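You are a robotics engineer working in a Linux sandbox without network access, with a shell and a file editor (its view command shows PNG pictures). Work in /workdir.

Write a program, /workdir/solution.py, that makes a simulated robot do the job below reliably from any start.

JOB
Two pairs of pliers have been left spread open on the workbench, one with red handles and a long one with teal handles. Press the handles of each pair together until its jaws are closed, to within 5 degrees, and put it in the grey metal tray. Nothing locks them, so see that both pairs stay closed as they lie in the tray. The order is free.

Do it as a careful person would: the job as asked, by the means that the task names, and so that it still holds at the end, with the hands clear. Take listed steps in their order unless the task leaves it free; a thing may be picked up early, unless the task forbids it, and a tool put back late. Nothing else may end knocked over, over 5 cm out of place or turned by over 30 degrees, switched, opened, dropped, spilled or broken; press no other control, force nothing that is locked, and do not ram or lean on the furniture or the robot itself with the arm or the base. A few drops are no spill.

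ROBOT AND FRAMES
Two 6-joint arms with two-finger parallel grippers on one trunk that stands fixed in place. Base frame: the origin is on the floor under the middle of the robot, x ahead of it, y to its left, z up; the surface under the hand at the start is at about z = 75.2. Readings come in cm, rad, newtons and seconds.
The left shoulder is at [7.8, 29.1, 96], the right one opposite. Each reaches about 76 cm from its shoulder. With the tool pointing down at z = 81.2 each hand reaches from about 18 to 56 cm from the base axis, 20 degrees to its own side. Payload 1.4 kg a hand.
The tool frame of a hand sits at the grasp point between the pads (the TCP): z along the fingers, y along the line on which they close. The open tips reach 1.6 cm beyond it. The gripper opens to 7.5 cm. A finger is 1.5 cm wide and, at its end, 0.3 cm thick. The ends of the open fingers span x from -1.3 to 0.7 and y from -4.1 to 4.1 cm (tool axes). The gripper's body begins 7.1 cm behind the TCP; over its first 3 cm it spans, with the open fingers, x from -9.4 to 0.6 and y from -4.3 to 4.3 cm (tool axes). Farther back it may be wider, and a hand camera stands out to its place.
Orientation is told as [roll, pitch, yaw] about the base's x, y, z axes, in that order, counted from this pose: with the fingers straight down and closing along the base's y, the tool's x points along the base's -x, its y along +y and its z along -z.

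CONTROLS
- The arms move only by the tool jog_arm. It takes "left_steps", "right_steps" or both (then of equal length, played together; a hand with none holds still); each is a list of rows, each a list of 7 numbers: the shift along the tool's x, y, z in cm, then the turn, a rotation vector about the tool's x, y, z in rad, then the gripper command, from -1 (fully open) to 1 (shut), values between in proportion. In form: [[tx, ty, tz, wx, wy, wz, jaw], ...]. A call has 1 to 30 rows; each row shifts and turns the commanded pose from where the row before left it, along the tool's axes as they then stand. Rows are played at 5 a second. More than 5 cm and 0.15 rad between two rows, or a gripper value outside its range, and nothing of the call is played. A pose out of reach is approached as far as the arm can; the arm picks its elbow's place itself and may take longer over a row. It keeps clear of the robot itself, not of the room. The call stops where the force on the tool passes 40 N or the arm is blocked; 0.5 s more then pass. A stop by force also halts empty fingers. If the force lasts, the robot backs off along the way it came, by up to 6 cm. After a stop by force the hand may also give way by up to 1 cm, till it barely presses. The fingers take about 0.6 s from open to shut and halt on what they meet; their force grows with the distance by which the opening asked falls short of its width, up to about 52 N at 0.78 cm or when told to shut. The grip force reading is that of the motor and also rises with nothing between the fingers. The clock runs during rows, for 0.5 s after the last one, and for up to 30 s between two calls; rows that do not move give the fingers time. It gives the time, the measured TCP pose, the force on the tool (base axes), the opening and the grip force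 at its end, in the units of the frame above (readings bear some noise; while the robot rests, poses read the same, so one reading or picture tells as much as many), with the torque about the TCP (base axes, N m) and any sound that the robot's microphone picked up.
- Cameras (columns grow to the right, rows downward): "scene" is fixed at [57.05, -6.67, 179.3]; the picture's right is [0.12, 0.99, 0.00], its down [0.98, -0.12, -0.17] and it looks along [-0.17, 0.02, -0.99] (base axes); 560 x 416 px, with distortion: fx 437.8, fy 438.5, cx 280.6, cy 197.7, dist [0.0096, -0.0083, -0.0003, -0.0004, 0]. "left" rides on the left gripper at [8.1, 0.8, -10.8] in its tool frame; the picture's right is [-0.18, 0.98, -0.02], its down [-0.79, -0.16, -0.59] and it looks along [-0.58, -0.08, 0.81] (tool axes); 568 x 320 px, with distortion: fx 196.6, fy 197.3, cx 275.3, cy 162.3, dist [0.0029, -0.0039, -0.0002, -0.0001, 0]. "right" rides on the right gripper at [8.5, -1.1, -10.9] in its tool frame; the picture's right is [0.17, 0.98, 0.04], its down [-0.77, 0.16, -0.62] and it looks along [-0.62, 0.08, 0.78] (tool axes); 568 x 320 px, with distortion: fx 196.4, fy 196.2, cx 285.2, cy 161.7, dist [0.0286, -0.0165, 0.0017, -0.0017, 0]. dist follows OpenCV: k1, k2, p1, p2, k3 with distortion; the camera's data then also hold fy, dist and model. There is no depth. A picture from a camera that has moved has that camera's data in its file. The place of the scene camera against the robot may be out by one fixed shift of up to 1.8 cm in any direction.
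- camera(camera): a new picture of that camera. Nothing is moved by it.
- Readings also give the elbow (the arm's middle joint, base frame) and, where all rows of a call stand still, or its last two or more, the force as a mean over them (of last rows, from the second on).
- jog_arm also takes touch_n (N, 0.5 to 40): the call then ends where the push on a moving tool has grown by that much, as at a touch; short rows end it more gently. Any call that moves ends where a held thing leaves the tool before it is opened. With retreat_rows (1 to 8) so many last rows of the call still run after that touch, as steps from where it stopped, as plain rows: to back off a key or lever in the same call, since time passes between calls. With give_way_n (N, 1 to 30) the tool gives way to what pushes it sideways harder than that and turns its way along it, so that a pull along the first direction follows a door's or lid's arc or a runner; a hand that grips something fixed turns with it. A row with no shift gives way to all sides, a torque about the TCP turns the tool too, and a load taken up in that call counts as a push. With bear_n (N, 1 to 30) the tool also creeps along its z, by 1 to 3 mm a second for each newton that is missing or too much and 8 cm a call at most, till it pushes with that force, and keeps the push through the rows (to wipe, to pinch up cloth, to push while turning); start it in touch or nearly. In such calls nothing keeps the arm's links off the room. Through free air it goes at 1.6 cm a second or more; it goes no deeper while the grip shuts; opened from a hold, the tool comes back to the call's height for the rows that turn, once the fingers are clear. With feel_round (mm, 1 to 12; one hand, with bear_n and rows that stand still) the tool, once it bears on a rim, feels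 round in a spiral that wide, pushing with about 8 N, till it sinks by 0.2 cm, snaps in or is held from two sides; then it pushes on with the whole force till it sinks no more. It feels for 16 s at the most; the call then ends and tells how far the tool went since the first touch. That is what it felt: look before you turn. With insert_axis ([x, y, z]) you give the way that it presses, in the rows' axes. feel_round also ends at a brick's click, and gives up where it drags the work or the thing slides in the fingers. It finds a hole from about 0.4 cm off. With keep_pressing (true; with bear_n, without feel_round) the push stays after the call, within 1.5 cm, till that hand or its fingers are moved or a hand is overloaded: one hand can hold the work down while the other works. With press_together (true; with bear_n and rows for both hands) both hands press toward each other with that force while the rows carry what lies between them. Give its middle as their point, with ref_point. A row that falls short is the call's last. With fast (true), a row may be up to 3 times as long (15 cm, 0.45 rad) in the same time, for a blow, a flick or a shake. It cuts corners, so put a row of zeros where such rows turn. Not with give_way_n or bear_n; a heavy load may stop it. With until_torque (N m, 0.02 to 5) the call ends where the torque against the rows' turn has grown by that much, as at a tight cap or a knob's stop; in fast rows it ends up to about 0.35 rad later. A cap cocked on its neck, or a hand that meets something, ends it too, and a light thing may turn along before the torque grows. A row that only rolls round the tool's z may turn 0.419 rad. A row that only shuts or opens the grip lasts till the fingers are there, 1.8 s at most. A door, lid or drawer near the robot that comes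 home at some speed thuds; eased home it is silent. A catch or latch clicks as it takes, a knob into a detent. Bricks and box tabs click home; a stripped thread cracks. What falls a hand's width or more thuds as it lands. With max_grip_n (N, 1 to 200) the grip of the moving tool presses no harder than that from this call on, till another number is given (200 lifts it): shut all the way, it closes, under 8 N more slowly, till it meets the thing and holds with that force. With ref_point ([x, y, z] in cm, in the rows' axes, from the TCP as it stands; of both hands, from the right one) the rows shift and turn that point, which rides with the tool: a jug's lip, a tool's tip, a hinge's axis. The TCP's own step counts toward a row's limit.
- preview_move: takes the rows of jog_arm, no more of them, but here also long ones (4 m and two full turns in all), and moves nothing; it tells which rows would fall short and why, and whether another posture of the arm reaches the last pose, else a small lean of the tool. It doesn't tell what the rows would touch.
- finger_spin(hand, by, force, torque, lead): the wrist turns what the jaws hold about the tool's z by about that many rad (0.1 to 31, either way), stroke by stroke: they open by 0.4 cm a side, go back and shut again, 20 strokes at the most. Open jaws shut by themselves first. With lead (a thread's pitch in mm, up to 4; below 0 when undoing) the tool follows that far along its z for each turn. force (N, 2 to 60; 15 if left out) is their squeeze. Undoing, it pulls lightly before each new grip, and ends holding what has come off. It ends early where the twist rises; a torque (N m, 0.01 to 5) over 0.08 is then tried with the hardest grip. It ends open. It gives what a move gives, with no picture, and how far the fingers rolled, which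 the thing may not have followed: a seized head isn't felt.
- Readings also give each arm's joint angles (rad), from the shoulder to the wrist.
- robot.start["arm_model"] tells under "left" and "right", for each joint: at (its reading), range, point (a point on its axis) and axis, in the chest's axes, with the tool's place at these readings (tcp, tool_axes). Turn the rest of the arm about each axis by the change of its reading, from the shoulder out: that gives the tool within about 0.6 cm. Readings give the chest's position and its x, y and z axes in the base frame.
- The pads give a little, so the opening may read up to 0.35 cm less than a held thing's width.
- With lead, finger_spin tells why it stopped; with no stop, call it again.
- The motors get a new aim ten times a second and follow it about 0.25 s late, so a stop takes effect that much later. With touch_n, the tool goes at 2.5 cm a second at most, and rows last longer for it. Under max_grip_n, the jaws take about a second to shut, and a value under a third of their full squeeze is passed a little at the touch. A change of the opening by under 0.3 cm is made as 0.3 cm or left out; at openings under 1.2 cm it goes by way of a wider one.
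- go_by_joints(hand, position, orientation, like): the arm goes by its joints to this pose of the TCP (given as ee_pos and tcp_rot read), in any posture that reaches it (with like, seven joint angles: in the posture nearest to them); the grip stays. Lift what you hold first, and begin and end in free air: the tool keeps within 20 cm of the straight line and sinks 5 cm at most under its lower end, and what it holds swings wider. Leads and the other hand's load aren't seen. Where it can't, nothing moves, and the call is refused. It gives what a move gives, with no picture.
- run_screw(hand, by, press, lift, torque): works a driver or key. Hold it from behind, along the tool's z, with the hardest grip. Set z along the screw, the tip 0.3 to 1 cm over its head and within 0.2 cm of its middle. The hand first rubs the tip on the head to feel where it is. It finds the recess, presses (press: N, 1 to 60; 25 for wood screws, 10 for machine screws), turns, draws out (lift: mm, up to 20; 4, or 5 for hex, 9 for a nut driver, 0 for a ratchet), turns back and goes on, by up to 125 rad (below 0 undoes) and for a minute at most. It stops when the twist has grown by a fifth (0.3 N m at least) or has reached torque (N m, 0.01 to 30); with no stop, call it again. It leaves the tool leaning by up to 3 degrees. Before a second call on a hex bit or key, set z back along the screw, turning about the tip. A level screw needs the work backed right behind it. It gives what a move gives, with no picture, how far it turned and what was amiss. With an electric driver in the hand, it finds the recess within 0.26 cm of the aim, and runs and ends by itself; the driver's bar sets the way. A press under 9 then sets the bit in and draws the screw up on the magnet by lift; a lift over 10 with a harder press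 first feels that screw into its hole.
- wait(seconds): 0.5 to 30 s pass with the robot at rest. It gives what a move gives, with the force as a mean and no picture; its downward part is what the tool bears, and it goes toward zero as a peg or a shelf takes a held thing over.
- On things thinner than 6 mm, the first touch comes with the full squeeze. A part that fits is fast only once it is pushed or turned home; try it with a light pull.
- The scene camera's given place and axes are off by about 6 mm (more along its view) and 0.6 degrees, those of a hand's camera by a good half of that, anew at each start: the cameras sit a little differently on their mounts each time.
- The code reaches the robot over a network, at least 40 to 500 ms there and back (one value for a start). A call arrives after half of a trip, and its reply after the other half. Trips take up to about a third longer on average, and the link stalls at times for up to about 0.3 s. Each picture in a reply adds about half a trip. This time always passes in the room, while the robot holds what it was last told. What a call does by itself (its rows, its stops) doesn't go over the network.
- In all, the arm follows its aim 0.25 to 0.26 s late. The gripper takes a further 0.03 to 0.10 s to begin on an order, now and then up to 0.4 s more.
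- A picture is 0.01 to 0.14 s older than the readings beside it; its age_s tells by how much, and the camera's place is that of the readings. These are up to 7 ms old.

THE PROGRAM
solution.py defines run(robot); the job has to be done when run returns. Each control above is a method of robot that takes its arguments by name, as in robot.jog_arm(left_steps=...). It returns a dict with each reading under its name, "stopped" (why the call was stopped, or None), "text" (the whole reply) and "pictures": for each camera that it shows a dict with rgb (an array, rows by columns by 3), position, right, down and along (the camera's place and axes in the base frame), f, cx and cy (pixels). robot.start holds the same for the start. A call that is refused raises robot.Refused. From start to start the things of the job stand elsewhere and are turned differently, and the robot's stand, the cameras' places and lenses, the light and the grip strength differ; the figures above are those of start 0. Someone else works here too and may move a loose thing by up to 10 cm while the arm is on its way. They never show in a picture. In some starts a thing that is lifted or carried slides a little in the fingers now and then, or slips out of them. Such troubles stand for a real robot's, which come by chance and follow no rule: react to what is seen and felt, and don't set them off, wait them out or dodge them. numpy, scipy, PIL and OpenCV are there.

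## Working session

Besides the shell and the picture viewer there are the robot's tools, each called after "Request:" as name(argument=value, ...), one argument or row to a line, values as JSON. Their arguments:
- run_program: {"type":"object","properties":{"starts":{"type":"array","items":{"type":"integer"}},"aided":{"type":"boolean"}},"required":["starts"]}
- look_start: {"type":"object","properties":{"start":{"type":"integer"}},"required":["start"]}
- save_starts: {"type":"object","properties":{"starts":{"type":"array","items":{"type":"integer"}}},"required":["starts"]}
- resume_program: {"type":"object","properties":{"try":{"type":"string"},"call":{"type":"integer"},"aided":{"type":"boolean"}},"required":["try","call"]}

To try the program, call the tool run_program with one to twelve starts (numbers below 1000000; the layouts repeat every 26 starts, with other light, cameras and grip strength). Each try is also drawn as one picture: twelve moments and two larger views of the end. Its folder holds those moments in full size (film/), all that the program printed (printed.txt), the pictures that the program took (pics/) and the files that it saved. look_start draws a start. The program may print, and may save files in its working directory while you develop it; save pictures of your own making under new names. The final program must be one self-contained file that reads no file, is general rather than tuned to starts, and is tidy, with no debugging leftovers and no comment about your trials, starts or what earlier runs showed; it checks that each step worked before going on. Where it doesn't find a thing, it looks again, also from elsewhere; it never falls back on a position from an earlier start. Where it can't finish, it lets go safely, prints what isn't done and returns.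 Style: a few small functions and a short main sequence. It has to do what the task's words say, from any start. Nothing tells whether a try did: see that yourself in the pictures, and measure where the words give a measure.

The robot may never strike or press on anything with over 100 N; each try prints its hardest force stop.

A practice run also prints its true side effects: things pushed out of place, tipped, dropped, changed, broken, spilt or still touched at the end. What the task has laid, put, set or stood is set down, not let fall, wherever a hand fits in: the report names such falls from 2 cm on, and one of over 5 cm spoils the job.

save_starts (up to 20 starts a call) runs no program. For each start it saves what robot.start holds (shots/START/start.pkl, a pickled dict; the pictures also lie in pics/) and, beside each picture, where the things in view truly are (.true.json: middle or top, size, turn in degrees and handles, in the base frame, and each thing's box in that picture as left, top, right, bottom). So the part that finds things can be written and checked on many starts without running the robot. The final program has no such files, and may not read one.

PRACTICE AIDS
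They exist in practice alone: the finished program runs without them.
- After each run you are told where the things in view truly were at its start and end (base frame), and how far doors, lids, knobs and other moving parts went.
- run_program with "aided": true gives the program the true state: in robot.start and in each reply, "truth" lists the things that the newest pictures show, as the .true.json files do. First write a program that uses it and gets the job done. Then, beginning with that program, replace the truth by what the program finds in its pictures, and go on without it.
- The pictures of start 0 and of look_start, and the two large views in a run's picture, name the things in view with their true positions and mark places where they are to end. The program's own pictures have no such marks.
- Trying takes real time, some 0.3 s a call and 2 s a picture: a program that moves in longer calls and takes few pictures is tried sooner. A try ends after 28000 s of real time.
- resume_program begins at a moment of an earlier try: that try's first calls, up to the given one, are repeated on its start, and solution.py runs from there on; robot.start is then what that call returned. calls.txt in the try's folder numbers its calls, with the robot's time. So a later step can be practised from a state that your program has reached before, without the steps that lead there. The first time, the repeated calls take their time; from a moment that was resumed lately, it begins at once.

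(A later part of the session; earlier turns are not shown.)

View /workdir/runs/007_start0/film.png

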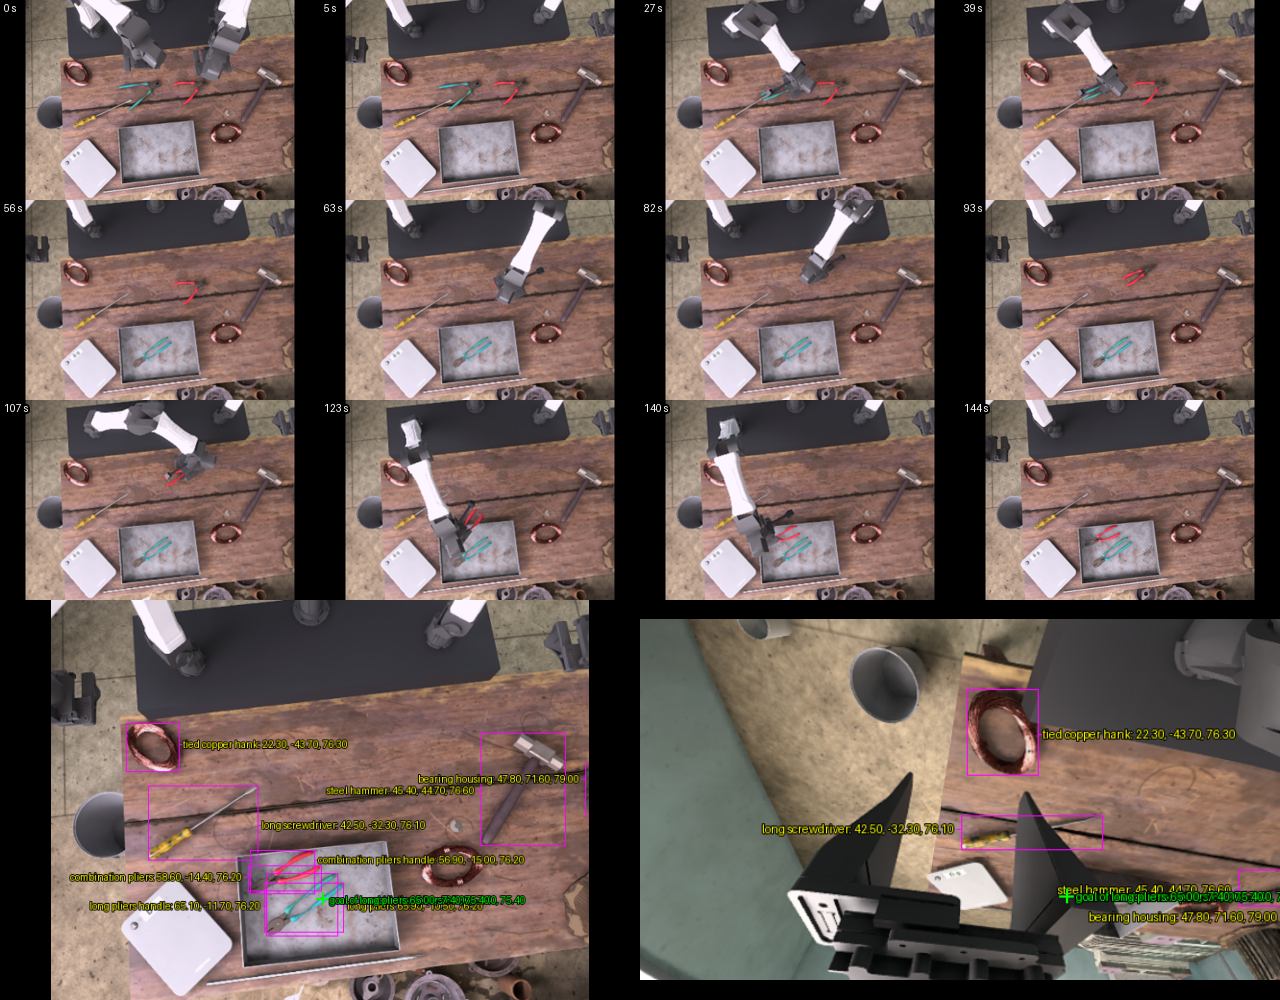

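```bash
cd /workdir && cat main.py
```

```text
"""Close the red and the teal pliers by their handles and lay them in the grey tray.

All places are kept in the frame of the scene camera's picture of the bench. Each hand learns
where it truly is in that frame by matching the bench's grain in its own camera's picture.
A pair of pliers is told as (x, y, yaw, opening): its pivot, the way of its jaws, their angle.
"""
from collections import namedtuple

import cv2
import numpy as np
from scipy.interpolate import PchipInterpolator
from scipy.ndimage import gaussian_filter1d, maximum_filter1d
from scipy.optimize import least_squares
from scipy.spatial.transform import Rotation as Rot

BENCH = 75.2                # height given to the bench in the scene camera's frame
WORK_AREA = (50, 0), 54     # middle and half width of the square that is searched
RIM = 5.5                   # height of the tray's walls
TIP, PAD = 1.6, -0.3        # the fingertips' place along the tool's z and x
OPEN = 7.5
CLOSED = np.radians(3.5)    # jaws count as closed below this angle
MAX_LEAN = np.radians(42)
UP = np.array([0.0, 0.0, 1.0])
DOWN = np.diag([-1.0, 1.0, -1.0])

# Lengths from the pivot: to the nose, and back to the balance point. The handle of the closed
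# pair is a row of (distance back, offset to the side, radius).
Kind = namedtuple("Kind", "nose balance handle")
KINDS = {
    "teal": Kind(3.6, 7.0, [(3.47, 1.2, .75), (5.0, 1.42, .46), (7.09, 1.56, .24), (8.98, 1.57, .47),
                            (11.68, 1.56, .72), (14.81, 1.58, .65), (17.21, 1.41, .49)]),
    "red": Kind(4.5, 4.0, [(3.34, 1.23, .74), (5.13, 1.58, .44), (6.69, 1.9, .49), (8.88, 2.19, .67),
                           (10.96, 2.23, .63), (12.9, 1.96, .48)]),
}
NECK = 3.3                  # this far behind the pivot, spread handles fit between the fingers

Tray = namedtuple("Tray", "centre angle half")
Scene = namedtuple("Scene", "picture tray pliers")
Spot = namedtuple("Spot", "cost xy yaw")


class Mishap(Exception):
    """A step did not work out; the bench has to be looked at anew."""


# ---------------------------------------------------------------- geometry and cameras

def turn(angle):
    return np.array([[np.cos(angle), -np.sin(angle)], [np.sin(angle), np.cos(angle)]])


def way(angle):
    return np.stack([np.cos(angle), np.sin(angle)], -1)


def wrap(angle):
    return (angle + np.pi) % (2 * np.pi) - np.pi


def project(pic, points):
    d = points - pic["position"]
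    z = np.maximum(d @ pic["along"], 1e-3)
    x, y = d @ pic["right"] / z, d @ pic["down"] / z
    k1, k2, p1, p2 = pic["dist"][:4]
    r = np.minimum(x * x + y * y, 3.0)
    g = 1 + k1 * r + k2 * r * r
    return np.stack([pic["f"] * (x * g + 2 * p1 * x * y + p2 * (r + 2 * x * x)) + pic["cx"],
                     pic["fy"] * (y * g + p1 * (r + 2 * y * y) + 2 * p2 * x * y) + pic["cy"]], -1)


def rays(pic, pixels):
    lens = np.array([[pic["f"], 0, pic["cx"]], [0, pic["fy"], pic["cy"]], [0, 0, 1]])
    n = cv2.undistortPoints(np.float64(pixels).reshape(-1, 1, 2), lens, np.array(pic["dist"]))[:, 0]
    d = n[:, :1] * pic["right"] + n[:, 1:] * pic["down"] + pic["along"]
    return d / np.linalg.norm(d, axis=1, keepdims=True)


def top_view(pic, centre, half, cell, height=0.0):
    """The picture laid on a level square: its colours, its points, and which of them are in view."""
    steps = np.arange(-half, half, cell)
    grid = np.stack(np.broadcast_arrays(centre[0] + steps[:, None], centre[1] + steps, BENCH + height), -1)
    uv = np.float32(np.clip(project(pic, grid), -9, 9999))
    seen = (uv > 1).all(-1) & (uv < np.array(pic["rgb"].shape[1::-1]) - 2).all(-1)
    return cv2.remap(pic["rgb"], uv, None, cv2.INTER_LINEAR, borderMode=cv2.BORDER_REPLICATE), grid, seen


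def stencil_cells(half, cell):
    n = int(half / cell)
    return np.moveaxis(np.mgrid[-n:n + 1, -n:n + 1], 0, -1) * cell


def best_place(image, grid, inside, around):
    """By how much, and where, the image stands out most inside a stencil against around it."""
    stencil = inside / inside.sum() - around / around.sum()
    score = cv2.filter2D(np.float32(image), -1, stencil, borderType=cv2.BORDER_REPLICATE)
    return score.max(), grid[np.unravel_index(score.argmax(), score.shape)][:2]


# ---------------------------------------------------------------- where a hand truly is

def grain(rgb):
    light = np.log(np.float32(rgb).mean(2) + 25)
    band = cv2.GaussianBlur(light, (0, 0), 1.2) - cv2.GaussianBlur(light, (0, 0), 4)
    return band / np.sqrt(cv2.GaussianBlur(band * band, (0, 0), 5) + 1e-4)


def grain_matches(pic, overview, reach, cell=0.15, half=16):
    """Pixels of a hand's picture, and the points of the bench that show the same grain."""
    centre = pic["position"] + 10 * pic["along"]
    own, grid, seen = top_view(pic, centre, 30, cell)
    ref, _, known = top_view(overview, centre, 30, cell)
    own, ref, wide, pairs = grain(own), grain(ref), half + reach, []
    for i, j in np.mgrid[wide:len(own) - wide:12, wide:len(own) - wide:12].reshape(2, -1).T:
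        patch = np.s_[i - half:i + half + 1, j - half:j + half + 1]
        if not (seen[patch].all() and known[patch].all()):
            continue
        m = cv2.matchTemplate(ref[i - wide:i + wide + 1, j - wide:j + wide + 1], own[patch], cv2.TM_CCOEFF_NORMED)
        u, v = np.unravel_index(m.argmax(), m.shape)
        if m[u, v] > 0.5 and 0 < min(u, v) and max(u, v) < 2 * reach:
            du, dv = [(a - c) / (2 * (a + c) - 4 * b - 1e-6) for a, b, c in (m[u - 1:u + 2, v], m[u, v - 1:v + 2])]
            pairs.append((grid[i, j], grid[i, j] + cell * np.array([u + du - reach, v + dv - reach, 0])))
    pairs = np.reshape(pairs, (-1, 2, 3))
    return project(pic, pairs[:, 0]), pairs[:, 1]


def corrected(pic, tcp, error):
    rot = Rot.from_rotvec(error[3:]).as_matrix()
    axes = {name: rot @ pic[name] for name in ("right", "down", "along")}
    return dict(pic, position=tcp + error[:3] + rot @ (pic["position"] - tcp), **axes)


def pose_error(pic, overview, tcp, error):
    """Shift and turn from a hand's pose as read to its pose as seen; None if the grain doesn't tell."""
    for reach, scales in ((36, (10, 4, 2)), (10, (2, 1)), (4, (1,))):
        pixels, points = grain_matches(corrected(pic, tcp, error), overview, reach)
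        if len(points) < 12:
            return None
        for scale in scales:
            fit = least_squares(lambda e: (project(corrected(pic, tcp, e), points) - pixels).ravel(), error,
                                loss="cauchy", f_scale=scale, x_scale=[1, 1, 1, .05, .05, .05])
            error = fit.x
    agreeing = (np.linalg.norm(fit.fun.reshape(-1, 2), axis=1) < 2).sum()
    return error if agreeing >= 40 and abs(error[:3]).max() < 6 and abs(error[3:]).max() < 0.2 else None


# ---------------------------------------------------------------- the pliers

def tint(rgb, colour):
    r, g, b = np.moveaxis(np.float32(rgb), -1, 0)
    return (r - np.maximum(g, b) if colour == "red" else (g + b) / 2 - r) / (r + g + b + 150)


def smooth_handle(rows):
    rows = np.array(rows)
    back = np.linspace(rows[0, 0], rows[-1, 0], 45)
    return np.c_[-back, PchipInterpolator(rows[:, 0], rows[:, 1:])(back)]


HANDLES = {colour: smooth_handle(kind.handle) for colour, kind in KINDS.items()}


def beads(colour, pose):
    """Both handles as strings of beads: their middles and radii."""
    handle = HANDLES[colour]
    xy = np.vstack([handle[:, :2] * [1, s] @ turn(pose[2] - s * pose[3] / 2).T for s in (1, -1)]) + pose[:2]
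    return np.c_[xy, np.full(len(xy), BENCH + 0.7)], np.tile(handle[:, 2], 2)


def off_handles(colour, pose, xy):
    middles, radii = beads(colour, pose)
    return (np.linalg.norm(xy[..., None, :] - middles[::2, :2], axis=-1) - radii[::2]).min(-1)


def behind_pivot(pose, back):
    return pose[:2] - back * way(pose[2])


def spine(colour, xy, yaw):
    """Points from the nose to the handles' ends of pliers that have their balance point at xy."""
    kind = KINDS[colour]
    along = kind.balance + np.linspace(kind.nose - 1.5, 1.0 - kind.handle[-1][0], 10)
    return xy[..., None, :] + along[:, None] * way(yaw)[..., None, :]


def fit_pliers(pic, colour, pose):
    """Fit the handles to the coloured outline near a pose; gives how well they fit (0 to 1) and the pose."""
    view, grid, seen = top_view(pic, behind_pivot(pose, 9), 12, 0.25, 0.7)
    near = tint(view, colour)[seen & (off_handles(colour, pose, grid[..., :2]) < 2)]
    if len(near) < 300 or np.ptp(np.percentile(near, [45, 95])) < 0.05:
        return 0.0, pose
    shade = cv2.resize(tint(pic["rgb"], colour), None, fx=3, fy=3, interpolation=cv2.INTER_CUBIC)
    mask = np.uint8(shade > np.percentile(near, [45, 95]).mean())
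    outlines = [c[::4, 0] for c in cv2.findContours(mask, cv2.RETR_LIST, cv2.CHAIN_APPROX_NONE)[0] if len(c) > 45]
    if not outlines:
        return 0.0, pose
    edge = rays(pic, (np.vstack(outlines) - 1) / 3)

    def gaps(p):
        middles, radii = beads(colour, p)
        d = middles - pic["position"]
        return np.sqrt(np.maximum((d * d).sum(1) - (edge @ d.T) ** 2, 0)) - radii

    edge = edge[gaps(pose).min(1) < 1.5]
    if len(edge) < 30:
        return 0.0, pose
    for scale in (0.5, 0.12):
        pose = least_squares(lambda p: gaps(p).min(1), pose, loss="cauchy", f_scale=scale, x_scale=[1, 1, .1, .1]).x
    left = gaps(pose)
    return np.exp(-(left.min(1) / 0.25) ** 2).mean() * (left.min(0) < 0.3).mean(), pose


def find_pliers(pic, colour, cell=0.35):
    """Search the whole bench for a pair, however it is turned and spread; None if it isn't seen."""
    view, grid, seen = top_view(pic, *WORK_AREA, cell, 0.7)
    shade = np.where(seen, tint(view, colour), np.median(tint(view, colour)[seen]))
    cells, guesses = stencil_cells(12, cell), []
    for yaw in np.radians(np.arange(0, 360, 6)):
        for opening in np.radians([0, 8, 16, 24, 32]):
            pose = np.r_[9 * way(yaw), yaw, opening]
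            off = off_handles(colour, pose, cells)
            score, xy = best_place(shade, grid, off < 0, abs(off - 0.9) < 0.5)
            guesses.append((score, pose + np.r_[xy, 0, 0]))
    guesses.sort(key=lambda guess: -guess[0])
    quality, pose = max((fit_pliers(pic, colour, pose) for _, pose in guesses[:8]), key=lambda fit: fit[0])
    return pose if quality > 0.45 else None


# ---------------------------------------------------------------- the tray

def brownness(rgb):
    r, g, b = np.moveaxis(np.float32(rgb), -1, 0)
    return (r - (g + b) / 2) / (r + g + b + 30)


def find_wall(pic, centre, angle, usual, span):
    """Score and distance of the wall in one direction: edges at its foot and rim, and wood beyond it."""
    offsets = usual + np.arange(-6, 6, 0.1)
    xy = centre + offsets[:, None, None] * way(angle) + np.linspace(-span, span, 50)[:, None] * way(angle + np.pi / 2)
    edges, browning = 0, []
    for height, play in ((0, 7), (RIM, 3)):
        uv = np.float32(project(pic, np.dstack([xy, np.full(xy.shape[:2], BENCH + height)])))
        rgb = cv2.remap(np.float32(pic["rgb"]), uv, None, cv2.INTER_LINEAR, borderValue=[np.nan] * 3)
        light, brown = [np.nan_to_num(blur * gaussian_filter1d(values, blur, 0, order=1)).mean(1)
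                        for values, blur in ((np.log(rgb.mean(2) + 20), 1.5), (brownness(rgb), 3))]
        edges += np.sqrt(maximum_filter1d(abs(light), play))
        browning.append(brown)
    seen_from_outside = (pic["position"][:2] - centre) @ way(angle) > offsets
    score = edges + 25 * np.where(seen_from_outside, *browning)
    return score.max(), offsets[score.argmax()]


def find_tray(pic, usual=(12.5, 17), cell=0.6):
    """The large grey rectangle with walls round it; None if it isn't seen."""
    view, grid, seen = top_view(pic, *WORK_AREA, cell, RIM / 2)
    brown = cv2.medianBlur(brownness(view), 5)
    grey, wood = np.percentile(brown[seen], [12, 75])
    greyness = np.clip((grey + wood - 2 * brown) / (wood - grey + 1e-6), -1, 1) * seen
    guesses, fits = [], []
    for angle in np.radians(np.arange(-90, 90, 4)):
        outside = (abs(stencil_cells(27, cell) @ turn(angle)) - usual).max(-1)
        guesses.append((*best_place(greyness, grid, outside < -1, abs(outside - 2.5) < 1.5), angle))
    _, centre, rough = max(guesses, key=lambda guess: guess[0])
    for angle in rough + np.radians(np.arange(-15, 15.1, 0.5)):
        walls = [find_wall(pic, centre, angle + k * np.pi / 2, usual[k % 2], usual[1 - k % 2] - 4) for k in range(4)]
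        fits.append((*np.transpose(walls), angle))
    scores, walls, angle = max(fits, key=lambda fit: fit[0].sum())
    if (scores > 0.6).sum() < 3:
        return None
    for k in np.flatnonzero(scores <= 0.6):     # a wall out of view is taken to be on the near side of usual
        walls[k] = 1.85 * usual[k % 2] - walls[k - 2]
    return Tray(centre + turn(angle) @ (walls[:2] - walls[2:]) / 2, angle, (walls[:2] + walls[2:]) / 2)


def depth_in(tray, xy):
    """How far points lie inside the tray's nearest wall."""
    return (tray.half - abs((xy - tray.centre) @ turn(tray.angle))).min(-1)


def tray_unmoved(scene, pic):
    """Whether the stains on the tray's floor are where they were, as far as the arm lets them be seen."""
    (old, grid, seen), (new, _, _) = [top_view(p, scene.tray.centre, 22, 0.15) for p in (scene.picture, pic)]
    old, new = grain(old), grain(new)
    both, first, second = [cv2.blur(product, (25, 25)) for product in (old * new, old * old, new * new)]
    floor = seen & (depth_in(scene.tray, grid[..., :2]) > 4)
    return (both > 0.6 * np.sqrt(abs(first * second)))[floor].mean() > 0.1


def stowed(scene, colour):
    pose = scene.pliers[colour]
    if pose is None:
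        return False
    points = spine(colour, behind_pivot(pose, KINDS[colour].balance), pose[2])
    return depth_in(scene.tray, points).min() > 0


def finished(scene, colour):
    return stowed(scene, colour) and scene.pliers[colour][3] < CLOSED


# ---------------------------------------------------------------- the hands

def tool_axes(heading, lean=0.0):
    """Fingers down, the tool's x toward the heading, and then leant about that x."""
    return Rot.from_euler("ZX", [heading - np.pi, lean]).as_matrix() @ DOWN


def tool_place(xy, height, axes):
    """The TCP that puts the pads over xy, with the lower tip of a grip on pliers at that height."""
    pads = np.concatenate([xy, np.full_like(xy[..., :1], BENCH + height + 2.1 * abs(axes[2, 1]))], -1)
    return pads - axes @ [PAD, 0, TIP]


class Hand:
    def __init__(self, robot, name):
        self.robot, self.name, self.side = robot, name, 1 if name == "left" else -1
        self.error, self.jaw = np.zeros(6), -1.0
        self.read(robot.start)

    def read(self, reply):
        self.read_place = np.array(reply[self.name + "_ee_pos"])
        self.read_axes = Rot.from_euler("xyz", reply[self.name + "_tcp_rot"]).as_matrix() @ DOWN
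        self.gap = reply[self.name + "_finger_gap"]

    @property
    def place(self):
< truncated lines 327-337 >
...operty
    def height(self):
        """Of the lower fingertip over the bench."""
        return self.pads[2] - (self.gap / 2 + 0.2) * abs(self.axes[2, 1]) - BENCH

    @property
    def holding(self):
        return self.jaw == 1 and self.gap > 1

    def as_read(self, place, axes):
        return place - self.error[:3], Rot.from_rotvec(-self.error[3:]).as_matrix() @ axes

    def reaches(self, place, axes, spare=0.0):
        """Whether the arm's length and its wrist's ranges allow a pose (or many places at once)."""
        place, axes = self.as_read(place, axes)
        wrist = place - axes @ [4.39, 0, 16.65] - [6, 30 * self.side, 96]
        distance = np.hypot(wrist[..., 0], wrist[..., 1])
        out = wrist * [1, 1, 0] / distance[..., None]
        pitch = np.arctan2(out @ axes[:, 2], -axes[2, 2])
        stretch = np.hypot(distance - 2 - 7.39 * np.sin(pitch), wrist[..., 2] + 7.39 * np.cos(pitch))
        roll = np.arccos(np.clip(-np.cos(pitch) * (out @ axes[:, 0]) - np.sin(pitch) * axes[2, 0], -1, 1))
        return (stretch > 14) & (stretch < 50.8 - spare) & (roll < 2.0 - 0.1 * spare)

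    def least_lean(self, xy, heading, spare=0.0):
        """The smallest lean of the fingers that reaches down to xy; infinite where none does."""
        least = np.full(xy.shape[:-1], np.inf)
        for lean in sorted(np.linspace(-MAX_LEAN, MAX_LEAN, 43), key=abs, reverse=True):
            axes = tool_axes(heading, lean)
            low, high = [self.reaches(tool_place(xy, height, axes), axes, spare) for height in (0, 9)]
            least = np.where(low & high, lean, least)
        return least

    def jog(self, rows, **options):
        for first in range(0, len(rows), 30):
            steps = [[*map(float, row), self.jaw] for row in rows[first:first + 30]]
            reply = self.robot.jog_arm(**{self.name + "_steps": steps}, **options)
            self.read(reply)
            if reply["stopped"]:
                return reply["stopped"]
        return None

    def rows_to(self, place, axes, pace):
        """A straight path on which the wrist rolls through the middle of its range."""
        places, ends = zip((self.read_place, self.read_axes), self.as_read(place, axes))
        angles = Rot.from_matrix(np.array(ends) @ DOWN).as_euler("ZXY")
        bearings = np.array([np.arctan2(p[1] - 30 * self.side, p[0] - 6) for p in places])
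        angles[:, 0] = bearings + wrap(angles[:, 0] - bearings)
        shift = places[1] - places[0]
        n = int(max(np.linalg.norm(shift) / pace, abs(angles[1] - angles[0]).sum() / min(0.14, 0.05 * pace))) + 1
        path = Rot.from_euler("ZXY", np.linspace(*angles, n + 1)).as_matrix() @ DOWN
        return [np.r_[a.T @ shift / n, Rot.from_matrix(a.T @ b).as_rotvec()] for a, b in zip(path, path[1:])]

    def move(self, place, axes, pace=3.0, within=1.5):
        """Go to a pose, and make up for what the soft joints leave undone."""
        for _ in range(4):
            stopped = self.jog(self.rows_to(place, axes, pace))
            if stopped:
                raise Mishap(f"the {self.name} hand was {stopped}")
            if np.linalg.norm(place - self.place) < within:
                return
        if np.linalg.norm(place - self.place) > within + 1:
            raise Mishap(f"the {self.name} hand did not get to its place")

    def hover(self, xy, height, axes, **options):
        self.move(tool_place(xy, height, axes), axes, **options)

    def touch_down(self):
        """Sink till the fingertips bear lightly; tells whether that is at the level of the bench."""
        for _ in range(3):
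            if not self.jog(self.rows_to(self.place - (self.height + 0.9) * UP, self.axes, 0.4), touch_n=7):
                break
            if self.height < 0.5:
                break
        return self.height < 0.9

    def fingers(self, gap, force=200):
        self.jaw = float(1 - 2 * min(gap, OPEN) / OPEN)
        self.jog(np.zeros((3, 6)), max_grip_n=force)

    def look(self, overview):
        """A picture from this hand, with the camera's true place; the hand's own place is set right too."""
        pic = self.robot.camera(camera=self.name)["pictures"][self.name]
        error = pose_error(pic, overview, self.read_place, self.error)
        if error is not None:
            self.error = error
        return corrected(pic, self.read_place, self.error)

    def set_down(self):
        """Lower what is held, ease the fingers off it and draw them back along their own length."""
        self.touch_down()
        width = self.gap
        for wider in (0.4, 1.3):
            self.fingers(width + wider)
        self.move(self.place - 4 * self.axes[:, 2], self.axes, pace=0.8, within=3)

    def park(self):
        """Go up and aside, out of the scene camera's view."""
        aside = np.array([18.0, 50.0 * self.side, 100.0])
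        if self.holding:
            self.set_down()
        if self.height < 12:
            self.move(self.place - (13 - self.height) * self.axes[:, 2], self.axes, within=3)
        if np.linalg.norm(aside - self.place) > 5:
            self.jaw = -1.0
            self.move(aside, DOWN, pace=4.5, within=4)


# ---------------------------------------------------------------- choosing hands and places

def grip_twist(hand, colour, pose, spare=0.5):
    """The hand's heading against the pliers' yaw (pi or 0) for a level grip; None if out of its reach."""
    places = np.array([behind_pivot(pose, back) for back in (NECK, KINDS[colour].balance)])
    for twist in (np.pi, 0.0):
        axes = tool_axes(pose[2] + twist)
        if hand.reaches(tool_place(places, 7, axes), axes, spare).all():
            return twist
    return None


def tray_spot(hand, colour, twist, tray, neighbour):
    """Where in the tray a hand can lay a pair with the least lean, clear of the walls and a neighbour."""
    xy = tray.centre + stencil_cells(14, 0.7).reshape(-1, 2) @ turn(tray.angle).T
    best = Spot(np.inf, None, None)
    for yaw in tray.angle + np.radians([side + slant for side in (90, 270) for slant in range(-30, 31, 10)]):
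        lean = hand.least_lean(xy, yaw + twist, spare=0.7)
        room = depth_in(tray, spine(colour, xy, yaw)).min(-1) - 2.5
        slope = np.tan(np.clip(lean, -MAX_LEAN, MAX_LEAN))[:, None]
        for x, y in ((-7, -4), (-7, 4), (1, -4), (1, 4)):       # the fingers' corners at the rim's height
            corner = xy + x * way(yaw + twist) + (y + (RIM + 1) * slope) * way(yaw + twist + np.pi / 2)
            room = np.minimum(room, depth_in(tray, corner))
        if neighbour is not None:
            apart = np.linalg.norm(spine(colour, xy, yaw)[:, :, None] - neighbour, axis=-1).min((1, 2))
            room = np.minimum(room, apart - 5.2)
        cost = np.where(room > 0.6, np.degrees(abs(lean)) + 6 * np.maximum(2.2 - room, 0) ** 2 - 0.1 * room, np.inf)
        if cost.min() < best.cost:
            best = Spot(cost.min(), xy[cost.argmin()], yaw)
    return best


def share_of_tray(hand, colour, twist, scene):
    """A spot in the tray that leaves the other pair alone, or else leaves the nearest spot for it."""
    other = next(c for c in KINDS if c != colour)
    if stowed(scene, other):
        pose = scene.pliers[other]
        taken = Spot(0, behind_pivot(pose, KINDS[other].balance), pose[2])
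    else:
        taken = tray_spot(hand, other, twist, scene.tray, None)
    if taken.xy is None:
        return taken
    return tray_spot(hand, colour, twist, scene.tray, spine(other, taken.xy, taken.yaw))


def relay_spot(giver, taker, colour, twist, scene, cell=0.5):
    """A stretch of bare bench where one hand can lay a pair down for the other."""
    pose, (view, grid, seen) = scene.pliers[colour], top_view(scene.picture, (38, 0), 36, cell)
    xy, shade = grid[..., :2], np.log(np.float32(view) + 20)
    unlike = shade - np.median(shade[seen & (brownness(view) > np.median(brownness(view)[seen]))], axis=0)
    clutter = (np.ptp(unlike, axis=-1) > 0.25) | (abs(unlike.mean(-1)) > 0.35) | ~seen
    clutter = np.float32(clutter & (off_handles(colour, pose, xy) > 0.6) | (depth_in(scene.tray, xy) > -4))
    best = Spot(np.inf, None, None)
    for yaw in np.radians(np.arange(0, 360, 10)):
        footprint = (abs(stencil_cells(14, cell) @ turn(yaw)) < [12.5, 5.5]).all(-1)
        cost = 500 * cv2.filter2D(clutter, -1, footprint / footprint.sum()) + 5 * abs(wrap(yaw - pose[2]))
        cost += np.linalg.norm(xy - pose[:2], axis=-1)
        gives, takes, takes_reversed = [hand.reaches(tool_place(xy, 7, tool_axes(yaw + t)), tool_axes(yaw + t), spare)
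                                        for hand, t, spare in ((giver, twist, 2), (taker, np.pi, 4), (taker, 0, 4))]
        cost[~(gives & (takes | takes_reversed))] = np.inf
        if cost.min() < best.cost:
            best = Spot(cost.min(), xy.reshape(-1, 2)[cost.argmin()], yaw)
    return best


def plan(hands, colour, scene):
    """The hand that takes a pair, its twist, and the hand to pass the pair to if that reaches the tray better."""
    options = []
    for hand, other in (hands, hands[::-1]):
        twist = grip_twist(hand, colour, scene.pliers[colour])
        if twist is not None:
            options.append((share_of_tray(hand, colour, twist, scene).cost, hand, twist, None))
            options.append((share_of_tray(other, colour, np.pi, scene).cost + 10, hand, twist, other))
    if not options:
        raise Mishap(f"neither hand reaches the {colour} pliers")
    return min(options, key=lambda option: option[0])[1:]


# ---------------------------------------------------------------- the steps

def scene_picture(robot):
    return robot.camera(camera="scene")["pictures"]["scene"]


def search_by_hand(hands, overview, find):
    """Look for a thing from above with the hands' cameras."""
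    for hand in hands:
        for x in (30.0, 45.0):
            hand.move(np.array([x, 14.0 * hand.side, 98.0]), DOWN)
            found = find(hand.look(overview))
            if found is not None:
                break
        hand.park()
        if found is not None:
            return found
    return None


def survey(robot, hands):
    """Clear the view, and find the tray and both pairs."""
    for hand in hands:
        hand.park()
    overview = scene_picture(robot)

    def locate(find):
        found = find(overview)
        return search_by_hand(hands, overview, find) if found is None else found

    tray = locate(find_tray)
    if tray is None:
        raise Mishap("the tray is not to be seen")
    return Scene(overview, tray, {c: locate(lambda pic: find_pliers(pic, c)) for c in KINDS})


def sight(hand, colour, pose, scene):
    """The pliers' pose from close by."""
    quality, seen = fit_pliers(hand.look(scene.picture), colour, pose)
    if quality < 0.35 or np.linalg.norm(seen[:2] - pose[:2]) > 2.5:
        raise Mishap(f"the {colour} pliers are no longer where they were")
    return seen


def squeeze(hand, colour, pose, back, twist, scene):
    """Stand the fingers on the bench on both sides of the handles, and press them together."""
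    hand.hover(behind_pivot(pose, back), 2.8, tool_axes(pose[2] + twist), pace=1.5)
    pose = sight(hand, colour, pose, scene)
    hand.hover(behind_pivot(pose, back), 2.2, tool_axes(pose[2] + twist), pace=1.0, within=0.3)
    if not hand.touch_down():
        raise Mishap(f"the fingers did not get down beside the {colour} handles")
    hand.fingers(0, force=18)
    ahead = (pose[:2] - hand.pads[:2]) @ way(pose[2])
    return sight(hand, colour, np.r_[hand.pads[:2] + ahead * way(pose[2]), pose[2], 0], scene)


def close_pliers(hand, colour, twist, scene):
    """Close a pair, and end up holding it at its balance point."""
    pose, balance = scene.pliers[colour], KINDS[colour].balance
    hand.hover(behind_pivot(pose, NECK), 8, tool_axes(pose[2] + twist), pace=4, within=3)
    pose = sight(hand, colour, pose, scene)
    for _ in range(4):
        pose = squeeze(hand, colour, pose, NECK if pose[3] > np.radians(12) else balance, twist, scene)
        off_balance = abs((behind_pivot(pose, balance) - hand.pads[:2]) @ way(pose[2]))
        if pose[3] < CLOSED and off_balance < 0.8 and 3.2 < hand.gap < 4.5:
            hand.fingers(0)
            return
        hand.fingers(OPEN)
        hand.move(hand.place + 3.5 * UP, hand.axes, pace=1.5, within=3)
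    raise Mishap(f"the {colour} pliers did not close")


def carry(hand, xy, heading, height):
    """Take the held pair over a spot, with the fingers leant as far as the reach calls for."""
    lean = float(hand.least_lean(xy, heading))
    if np.isinf(lean):
        raise Mishap("the spot is out of reach")
    hand.hover(xy, height, tool_axes(heading, lean), pace=2, within=0.7)
    if not hand.holding:
        raise Mishap("the pliers slipped from the fingers")


def lay_in_tray(robot, hand, colour, twist, scene):
    spot = share_of_tray(hand, colour, twist, scene)
    if spot.xy is None:
        raise Mishap("no free spot of the tray is in reach")
    origin, level = hand.pads[:2], hand.axes
    hand.hover(origin, RIM + 3, level, pace=1.5, within=1)
    carry(hand, spot.xy, spot.yaw + twist, RIM + 3)
    if not tray_unmoved(scene, scene_picture(robot)):
        hand.hover(origin, RIM + 3, level, pace=2)
        raise Mishap("the tray has been moved")
    hand.look(scene.picture)
    for height in (RIM + 1.5, 2):
        carry(hand, spot.xy, spot.yaw + twist, height)
    hand.set_down()


def pass_over(hand, taker, colour, twist, scene):
    spot = relay_spot(hand, taker, colour, twist, scene)
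    if spot.xy is None:
        raise Mishap("no spot of the bench suits both hands")
    hand.hover(hand.pads[:2], 3, hand.axes, pace=1.5, within=1)
    carry(hand, spot.xy, spot.yaw + twist, 3)
    hand.set_down()


def run(robot):
    hands = Hand(robot, "right"), Hand(robot, "left")
    undone = list(KINDS)
    for rounds_left in range(12, -1, -1):
        try:
            scene = survey(robot, hands)
            undone = [colour for colour in KINDS if not finished(scene, colour)]
            in_view = [colour for colour in undone if scene.pliers[colour] is not None]
            if not undone or not rounds_left:
                break
            if not in_view:
                raise Mishap("the pliers are not to be seen")
            colour = in_view[0 if rounds_left > 6 else rounds_left % len(in_view)]
            hand, twist, taker = plan(hands, colour, scene)
            close_pliers(hand, colour, twist, scene)
            if stowed(scene, colour):
                hand.set_down()
            elif taker:
                pass_over(hand, taker, colour, twist, scene)
            else:
                lay_in_tray(robot, hand, colour, twist, scene)
        except (Mishap, robot.Refused) as trouble:
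            print(f"Looking again: {trouble}.")
    for colour in undone:
        print(f"Not done: the {colour} pliers do not lie closed in the tray.")
    if not undone:
        print("Both pairs of pliers lie closed in the tray.")
```

```bash
cd /workdir && cat dbg.py && cat t1.py && cat tv.py && cat util.py && cat kin.py && ls runs
```

```text
# ---- debug wrappers
import time as _t, pickle as _p
np.set_printoptions(precision=2,suppress=True,linewidth=220)
_OUT=[]
def _pr(*a): _OUT.append(' '.join(str(x) for x in a))
def _w(name,show):
    f=globals()[name]
    def g(*a,**k):
        t=_t.process_time(); r=f(*a,**k); _pr('  ',name,show(a,r),'%.1fs'%(_t.process_time()-t)); return r
    globals()[name]=g
_ps=lambda p: None if p is None else np.r_[p[:2],np.degrees(p[2:])]
_w('find_tray',lambda a,r:r and (r.centre,round(np.degrees(r.angle),1),r.half))
_w('find_pliers',lambda a,r:(a[1],_ps(r),r is not None and round(float(_fit(a[0],a[1],r)[0]),2)))
_w('pose_error',lambda a,r:None if r is None else np.r_[r[:3],np.degrees(r[3:])])
_w('share_of_tray',lambda a,r:(a[0].name,a[1],round(a[2]),round(float(r.cost),1),r.xy,r.yaw and round(np.degrees(r.yaw))))
_w('relay_spot',lambda a,r:(round(float(r.cost),1),r.xy,r.yaw and round(np.degrees(r.yaw))))
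_w('tray_unmoved',lambda a,r:r)
_fit=fit_pliers
def fit_pliers(pic,c,pose,*a,**k):
    r=_fit(pic,c,pose,*a,**k)
    if pic['position'][2]<105:_pr('   fit',c,round(float(r[0]),2),_ps(r[1]))
    return r
_jog=Hand.jog
def _j(s,rows,**k):
    r=_jog(s,rows,**k)
    _pr(s.last['t'],s.name,len(rows),'pads',s.pads[:2],'h %.2f'%s.height,'eul',Rot.from_matrix(s.axes@DOWN).as_euler('ZXY',degrees=True).round(1),'gap',s.gap,s.last[s.name+'_gripper_force'],'F',s.last[s.name+'_contact_force'],k or '',r or '',[l for l in s.last['text'].split('\n') if 'sound' in l or 'reach' in l] or '')
    return r
Hand.jog=_j
_rd=Hand.read
def _r(s,reply): s.last=reply;_rd(s,reply)
Hand.read=_r
_run=run
class _R:
    def __init__(s,r): s.r=r
    def __getattr__(s,k): return getattr(s.r,k)
    def camera(s,**k):
        r=s.r.camera(**k)
        _pr('   PIC',k['camera'],*[(t['name'][:4],t.get('pivot') or t['centre'],t.get('now',t.get('yaw')),t.get('tilt','')) for t in r.get('truth',[]) if 'pliers' in t['name']])
        return r
_print=print
def print(*a): _print(*a);_pr('>>>',*a)
def run(robot):
    try:_run(_R(robot))
    finally: open('dbg.txt','w').write('\n'.join(_OUT)+'\n')
from tv import scenes
from util import truth,load
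from main import *
import time
np.set_printoptions(precision=1,suppress=True,linewidth=200)
class R: pass
for s,p in scenes():
    t0=time.time()
    r=R();r.start=load(0);hands=Hand(r,'right'),Hand(r,'left')
    sc=Scene(p,find_tray(p),{c:find_pliers(p,c) for c in KINDS});t1=time.time()-t0
    o=[s]
    for c,v in sc.pliers.items():
        o+=[c,None] if v is None else [c,v[:2],np.degrees(v[2:]),round(fit_pliers(p,c,v)[0],2)]
        if v is not None and sc.tray:
            h,tw,tk=plan(hands,c,sc);sp=relay_spot(h,tk,c,tw,sc) if tk else share_of_tray(h,c,tw,sc)
            o+=[h.name[0],round(tw),'relay' if tk else 'tray',round(sp.cost),sp.xy,round(np.degrees(sp.yaw)),'|']
    print(*o,round(t1,1),round(time.time()-t0,1))
from util import *
from core import *
import glob
def scenes():
    out=[]
    for s in sorted(int(x) for x in os.listdir('shots')): out.append((s,load(s)['pictures']['scene']))
    for f in sorted(glob.glob('runs/005_*')): out.append((int(f.split('start')[1]),loadpic(sorted(glob.glob(f+'/pics/*_scene.png'))[-1])))
    return sorted(out,key=lambda a:a[0])
def sheet(ims,cols,f='a.png'):
    ims=ims+[ims[0]*0]*(-len(ims)%cols)
    cv2.imwrite(f,np.vstack([np.hstack(ims[i:i+cols]) for i in range(0,len(ims),cols)])[...,::-1])
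if __name__=='__main__':
    ims=[]
    for s,p in scenes()[26:]:
        v,g,seen=top_view(p,(50,0),48,.4);v[~seen]=0;cv2.putText(v,str(s),(3,20),0,.7,(255,255,0),2);ims.append(v)
    sheet(ims,7)
import pickle,json,os,cv2,numpy as np
def load(s): return pickle.load(open(f'shots/{s}/start.pkl','rb'))
def truth(s):
    out={}
    for c in ('scene','left','right'):
        f=f'shots/{s}/pics/000_{c}.true.json'
        if not os.path.exists(f): return None
        for t in json.load(open(f))['things']:
            n=t['name']+('_top' if 'top' in t else '')
            out.setdefault(n,t)
    return out
def project(p,P):
    d=np.asarray(P,float)-p['position']
    z=d@np.asarray(p['along']); x=d@np.asarray(p['right'])/z; y=d@np.asarray(p['down'])/z
    k1,k2,p1,p2,k3=p['dist']; r=x*x+y*y; g=1+k1*r+k2*r*r+k3*r**3
    return np.stack([p['f']*(x*g+2*p1*x*y+p2*(r+2*x*x))+p['cx'],p['fy']*(y*g+p1*(r+2*y*y)+2*p2*x*y)+p['cy']],-1)
def rect(p,o,yaw,xr,yr,res):
    a=np.arange(xr[0],xr[1],res); b=np.arange(yr[1],yr[0],-res)
    A,B=np.meshgrid(a,b); c,s=np.cos(yaw),np.sin(yaw)
    P=np.stack([o[0]+c*A-s*B,o[1]+s*A+c*B,o[2]+0*A],-1)
    uv=project(p,P).astype(np.float32)
    return cv2.remap(p['rgb'],uv[...,0],uv[...,1],cv2.INTER_CUBIC)
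def loadpic(f):
    p=json.load(open(f.replace('.png','.json')))
    for k in('position','right','down','along','dist'): p[k]=np.array(p[k],float)
    p['rgb']=cv2.imread(f)[...,::-1].copy(); return p
import numpy as np
from scipy.spatial.transform import Rotation as Rot
DOWN=np.diag([-1.,1,-1])
def fk(model,q):
    R=np.eye(3);t=np.zeros(3)
    for i in range(7):
        a=np.array(model['axis'][i]);p=np.array(model['point'][i])
        r=Rot.from_rotvec(a*(q[i]-model['at'][i])).as_matrix()
        t=t+R@(p-r@p);R=R@r
    return R@np.array(model['tcp'])+t+[0,0,96],R@np.array(model['tool_axes']).T
def orient(head,pitch=0,roll=0):
    "head: direction of tool x (camera side). pitch>0: fingers point toward camera side. roll: about pliers axis"
    return Rot.from_euler('ZXY',np.stack(np.broadcast_arrays(head,roll,-np.asarray(pitch)),-1)).as_matrix()@np.diag([1.,-1,-1])
def ik(side,P,R):
    x,z=R[...,0],R[...,2]
    W=P-16.65*z-4.39*x-np.array([6,30*side,96])
    az=np.arctan2(W[...,1],W[...,0]); r=np.hypot(W[...,0],W[...,1])
    e=np.stack([np.cos(az),np.sin(az),0*az],-1); n=np.stack([-np.sin(az),np.cos(az),0*az],-1)
    lean=np.arctan2((z*e).sum(-1),-z[...,2])
    q5=np.arcsin((z*n).sum(-1))
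    u=r-7.39*np.sin(lean)-2; v=W[...,2]+7.39*np.cos(lean)
    D=np.hypot(u,v)
    a5=e*np.cos(lean)[...,None]+np.array([0,0,1])*np.sin(lean)[...,None]
    q6=np.arctan2((np.cross(-a5,x)*z).sum(-1),(-a5*x).sum(-1))
    fore=np.arctan2(v,u)-np.arccos(np.clip((D*D+25.22**2-26.4**2)/(2*D*25.22),-1,1))
    q4=fore-lean+1.327
    return az,D,q4,q5,q6
003_start0
004_start25
005_start28
005_start29
005_start31
005_start32
005_start33
005_start39
007_start0
007_start19
```

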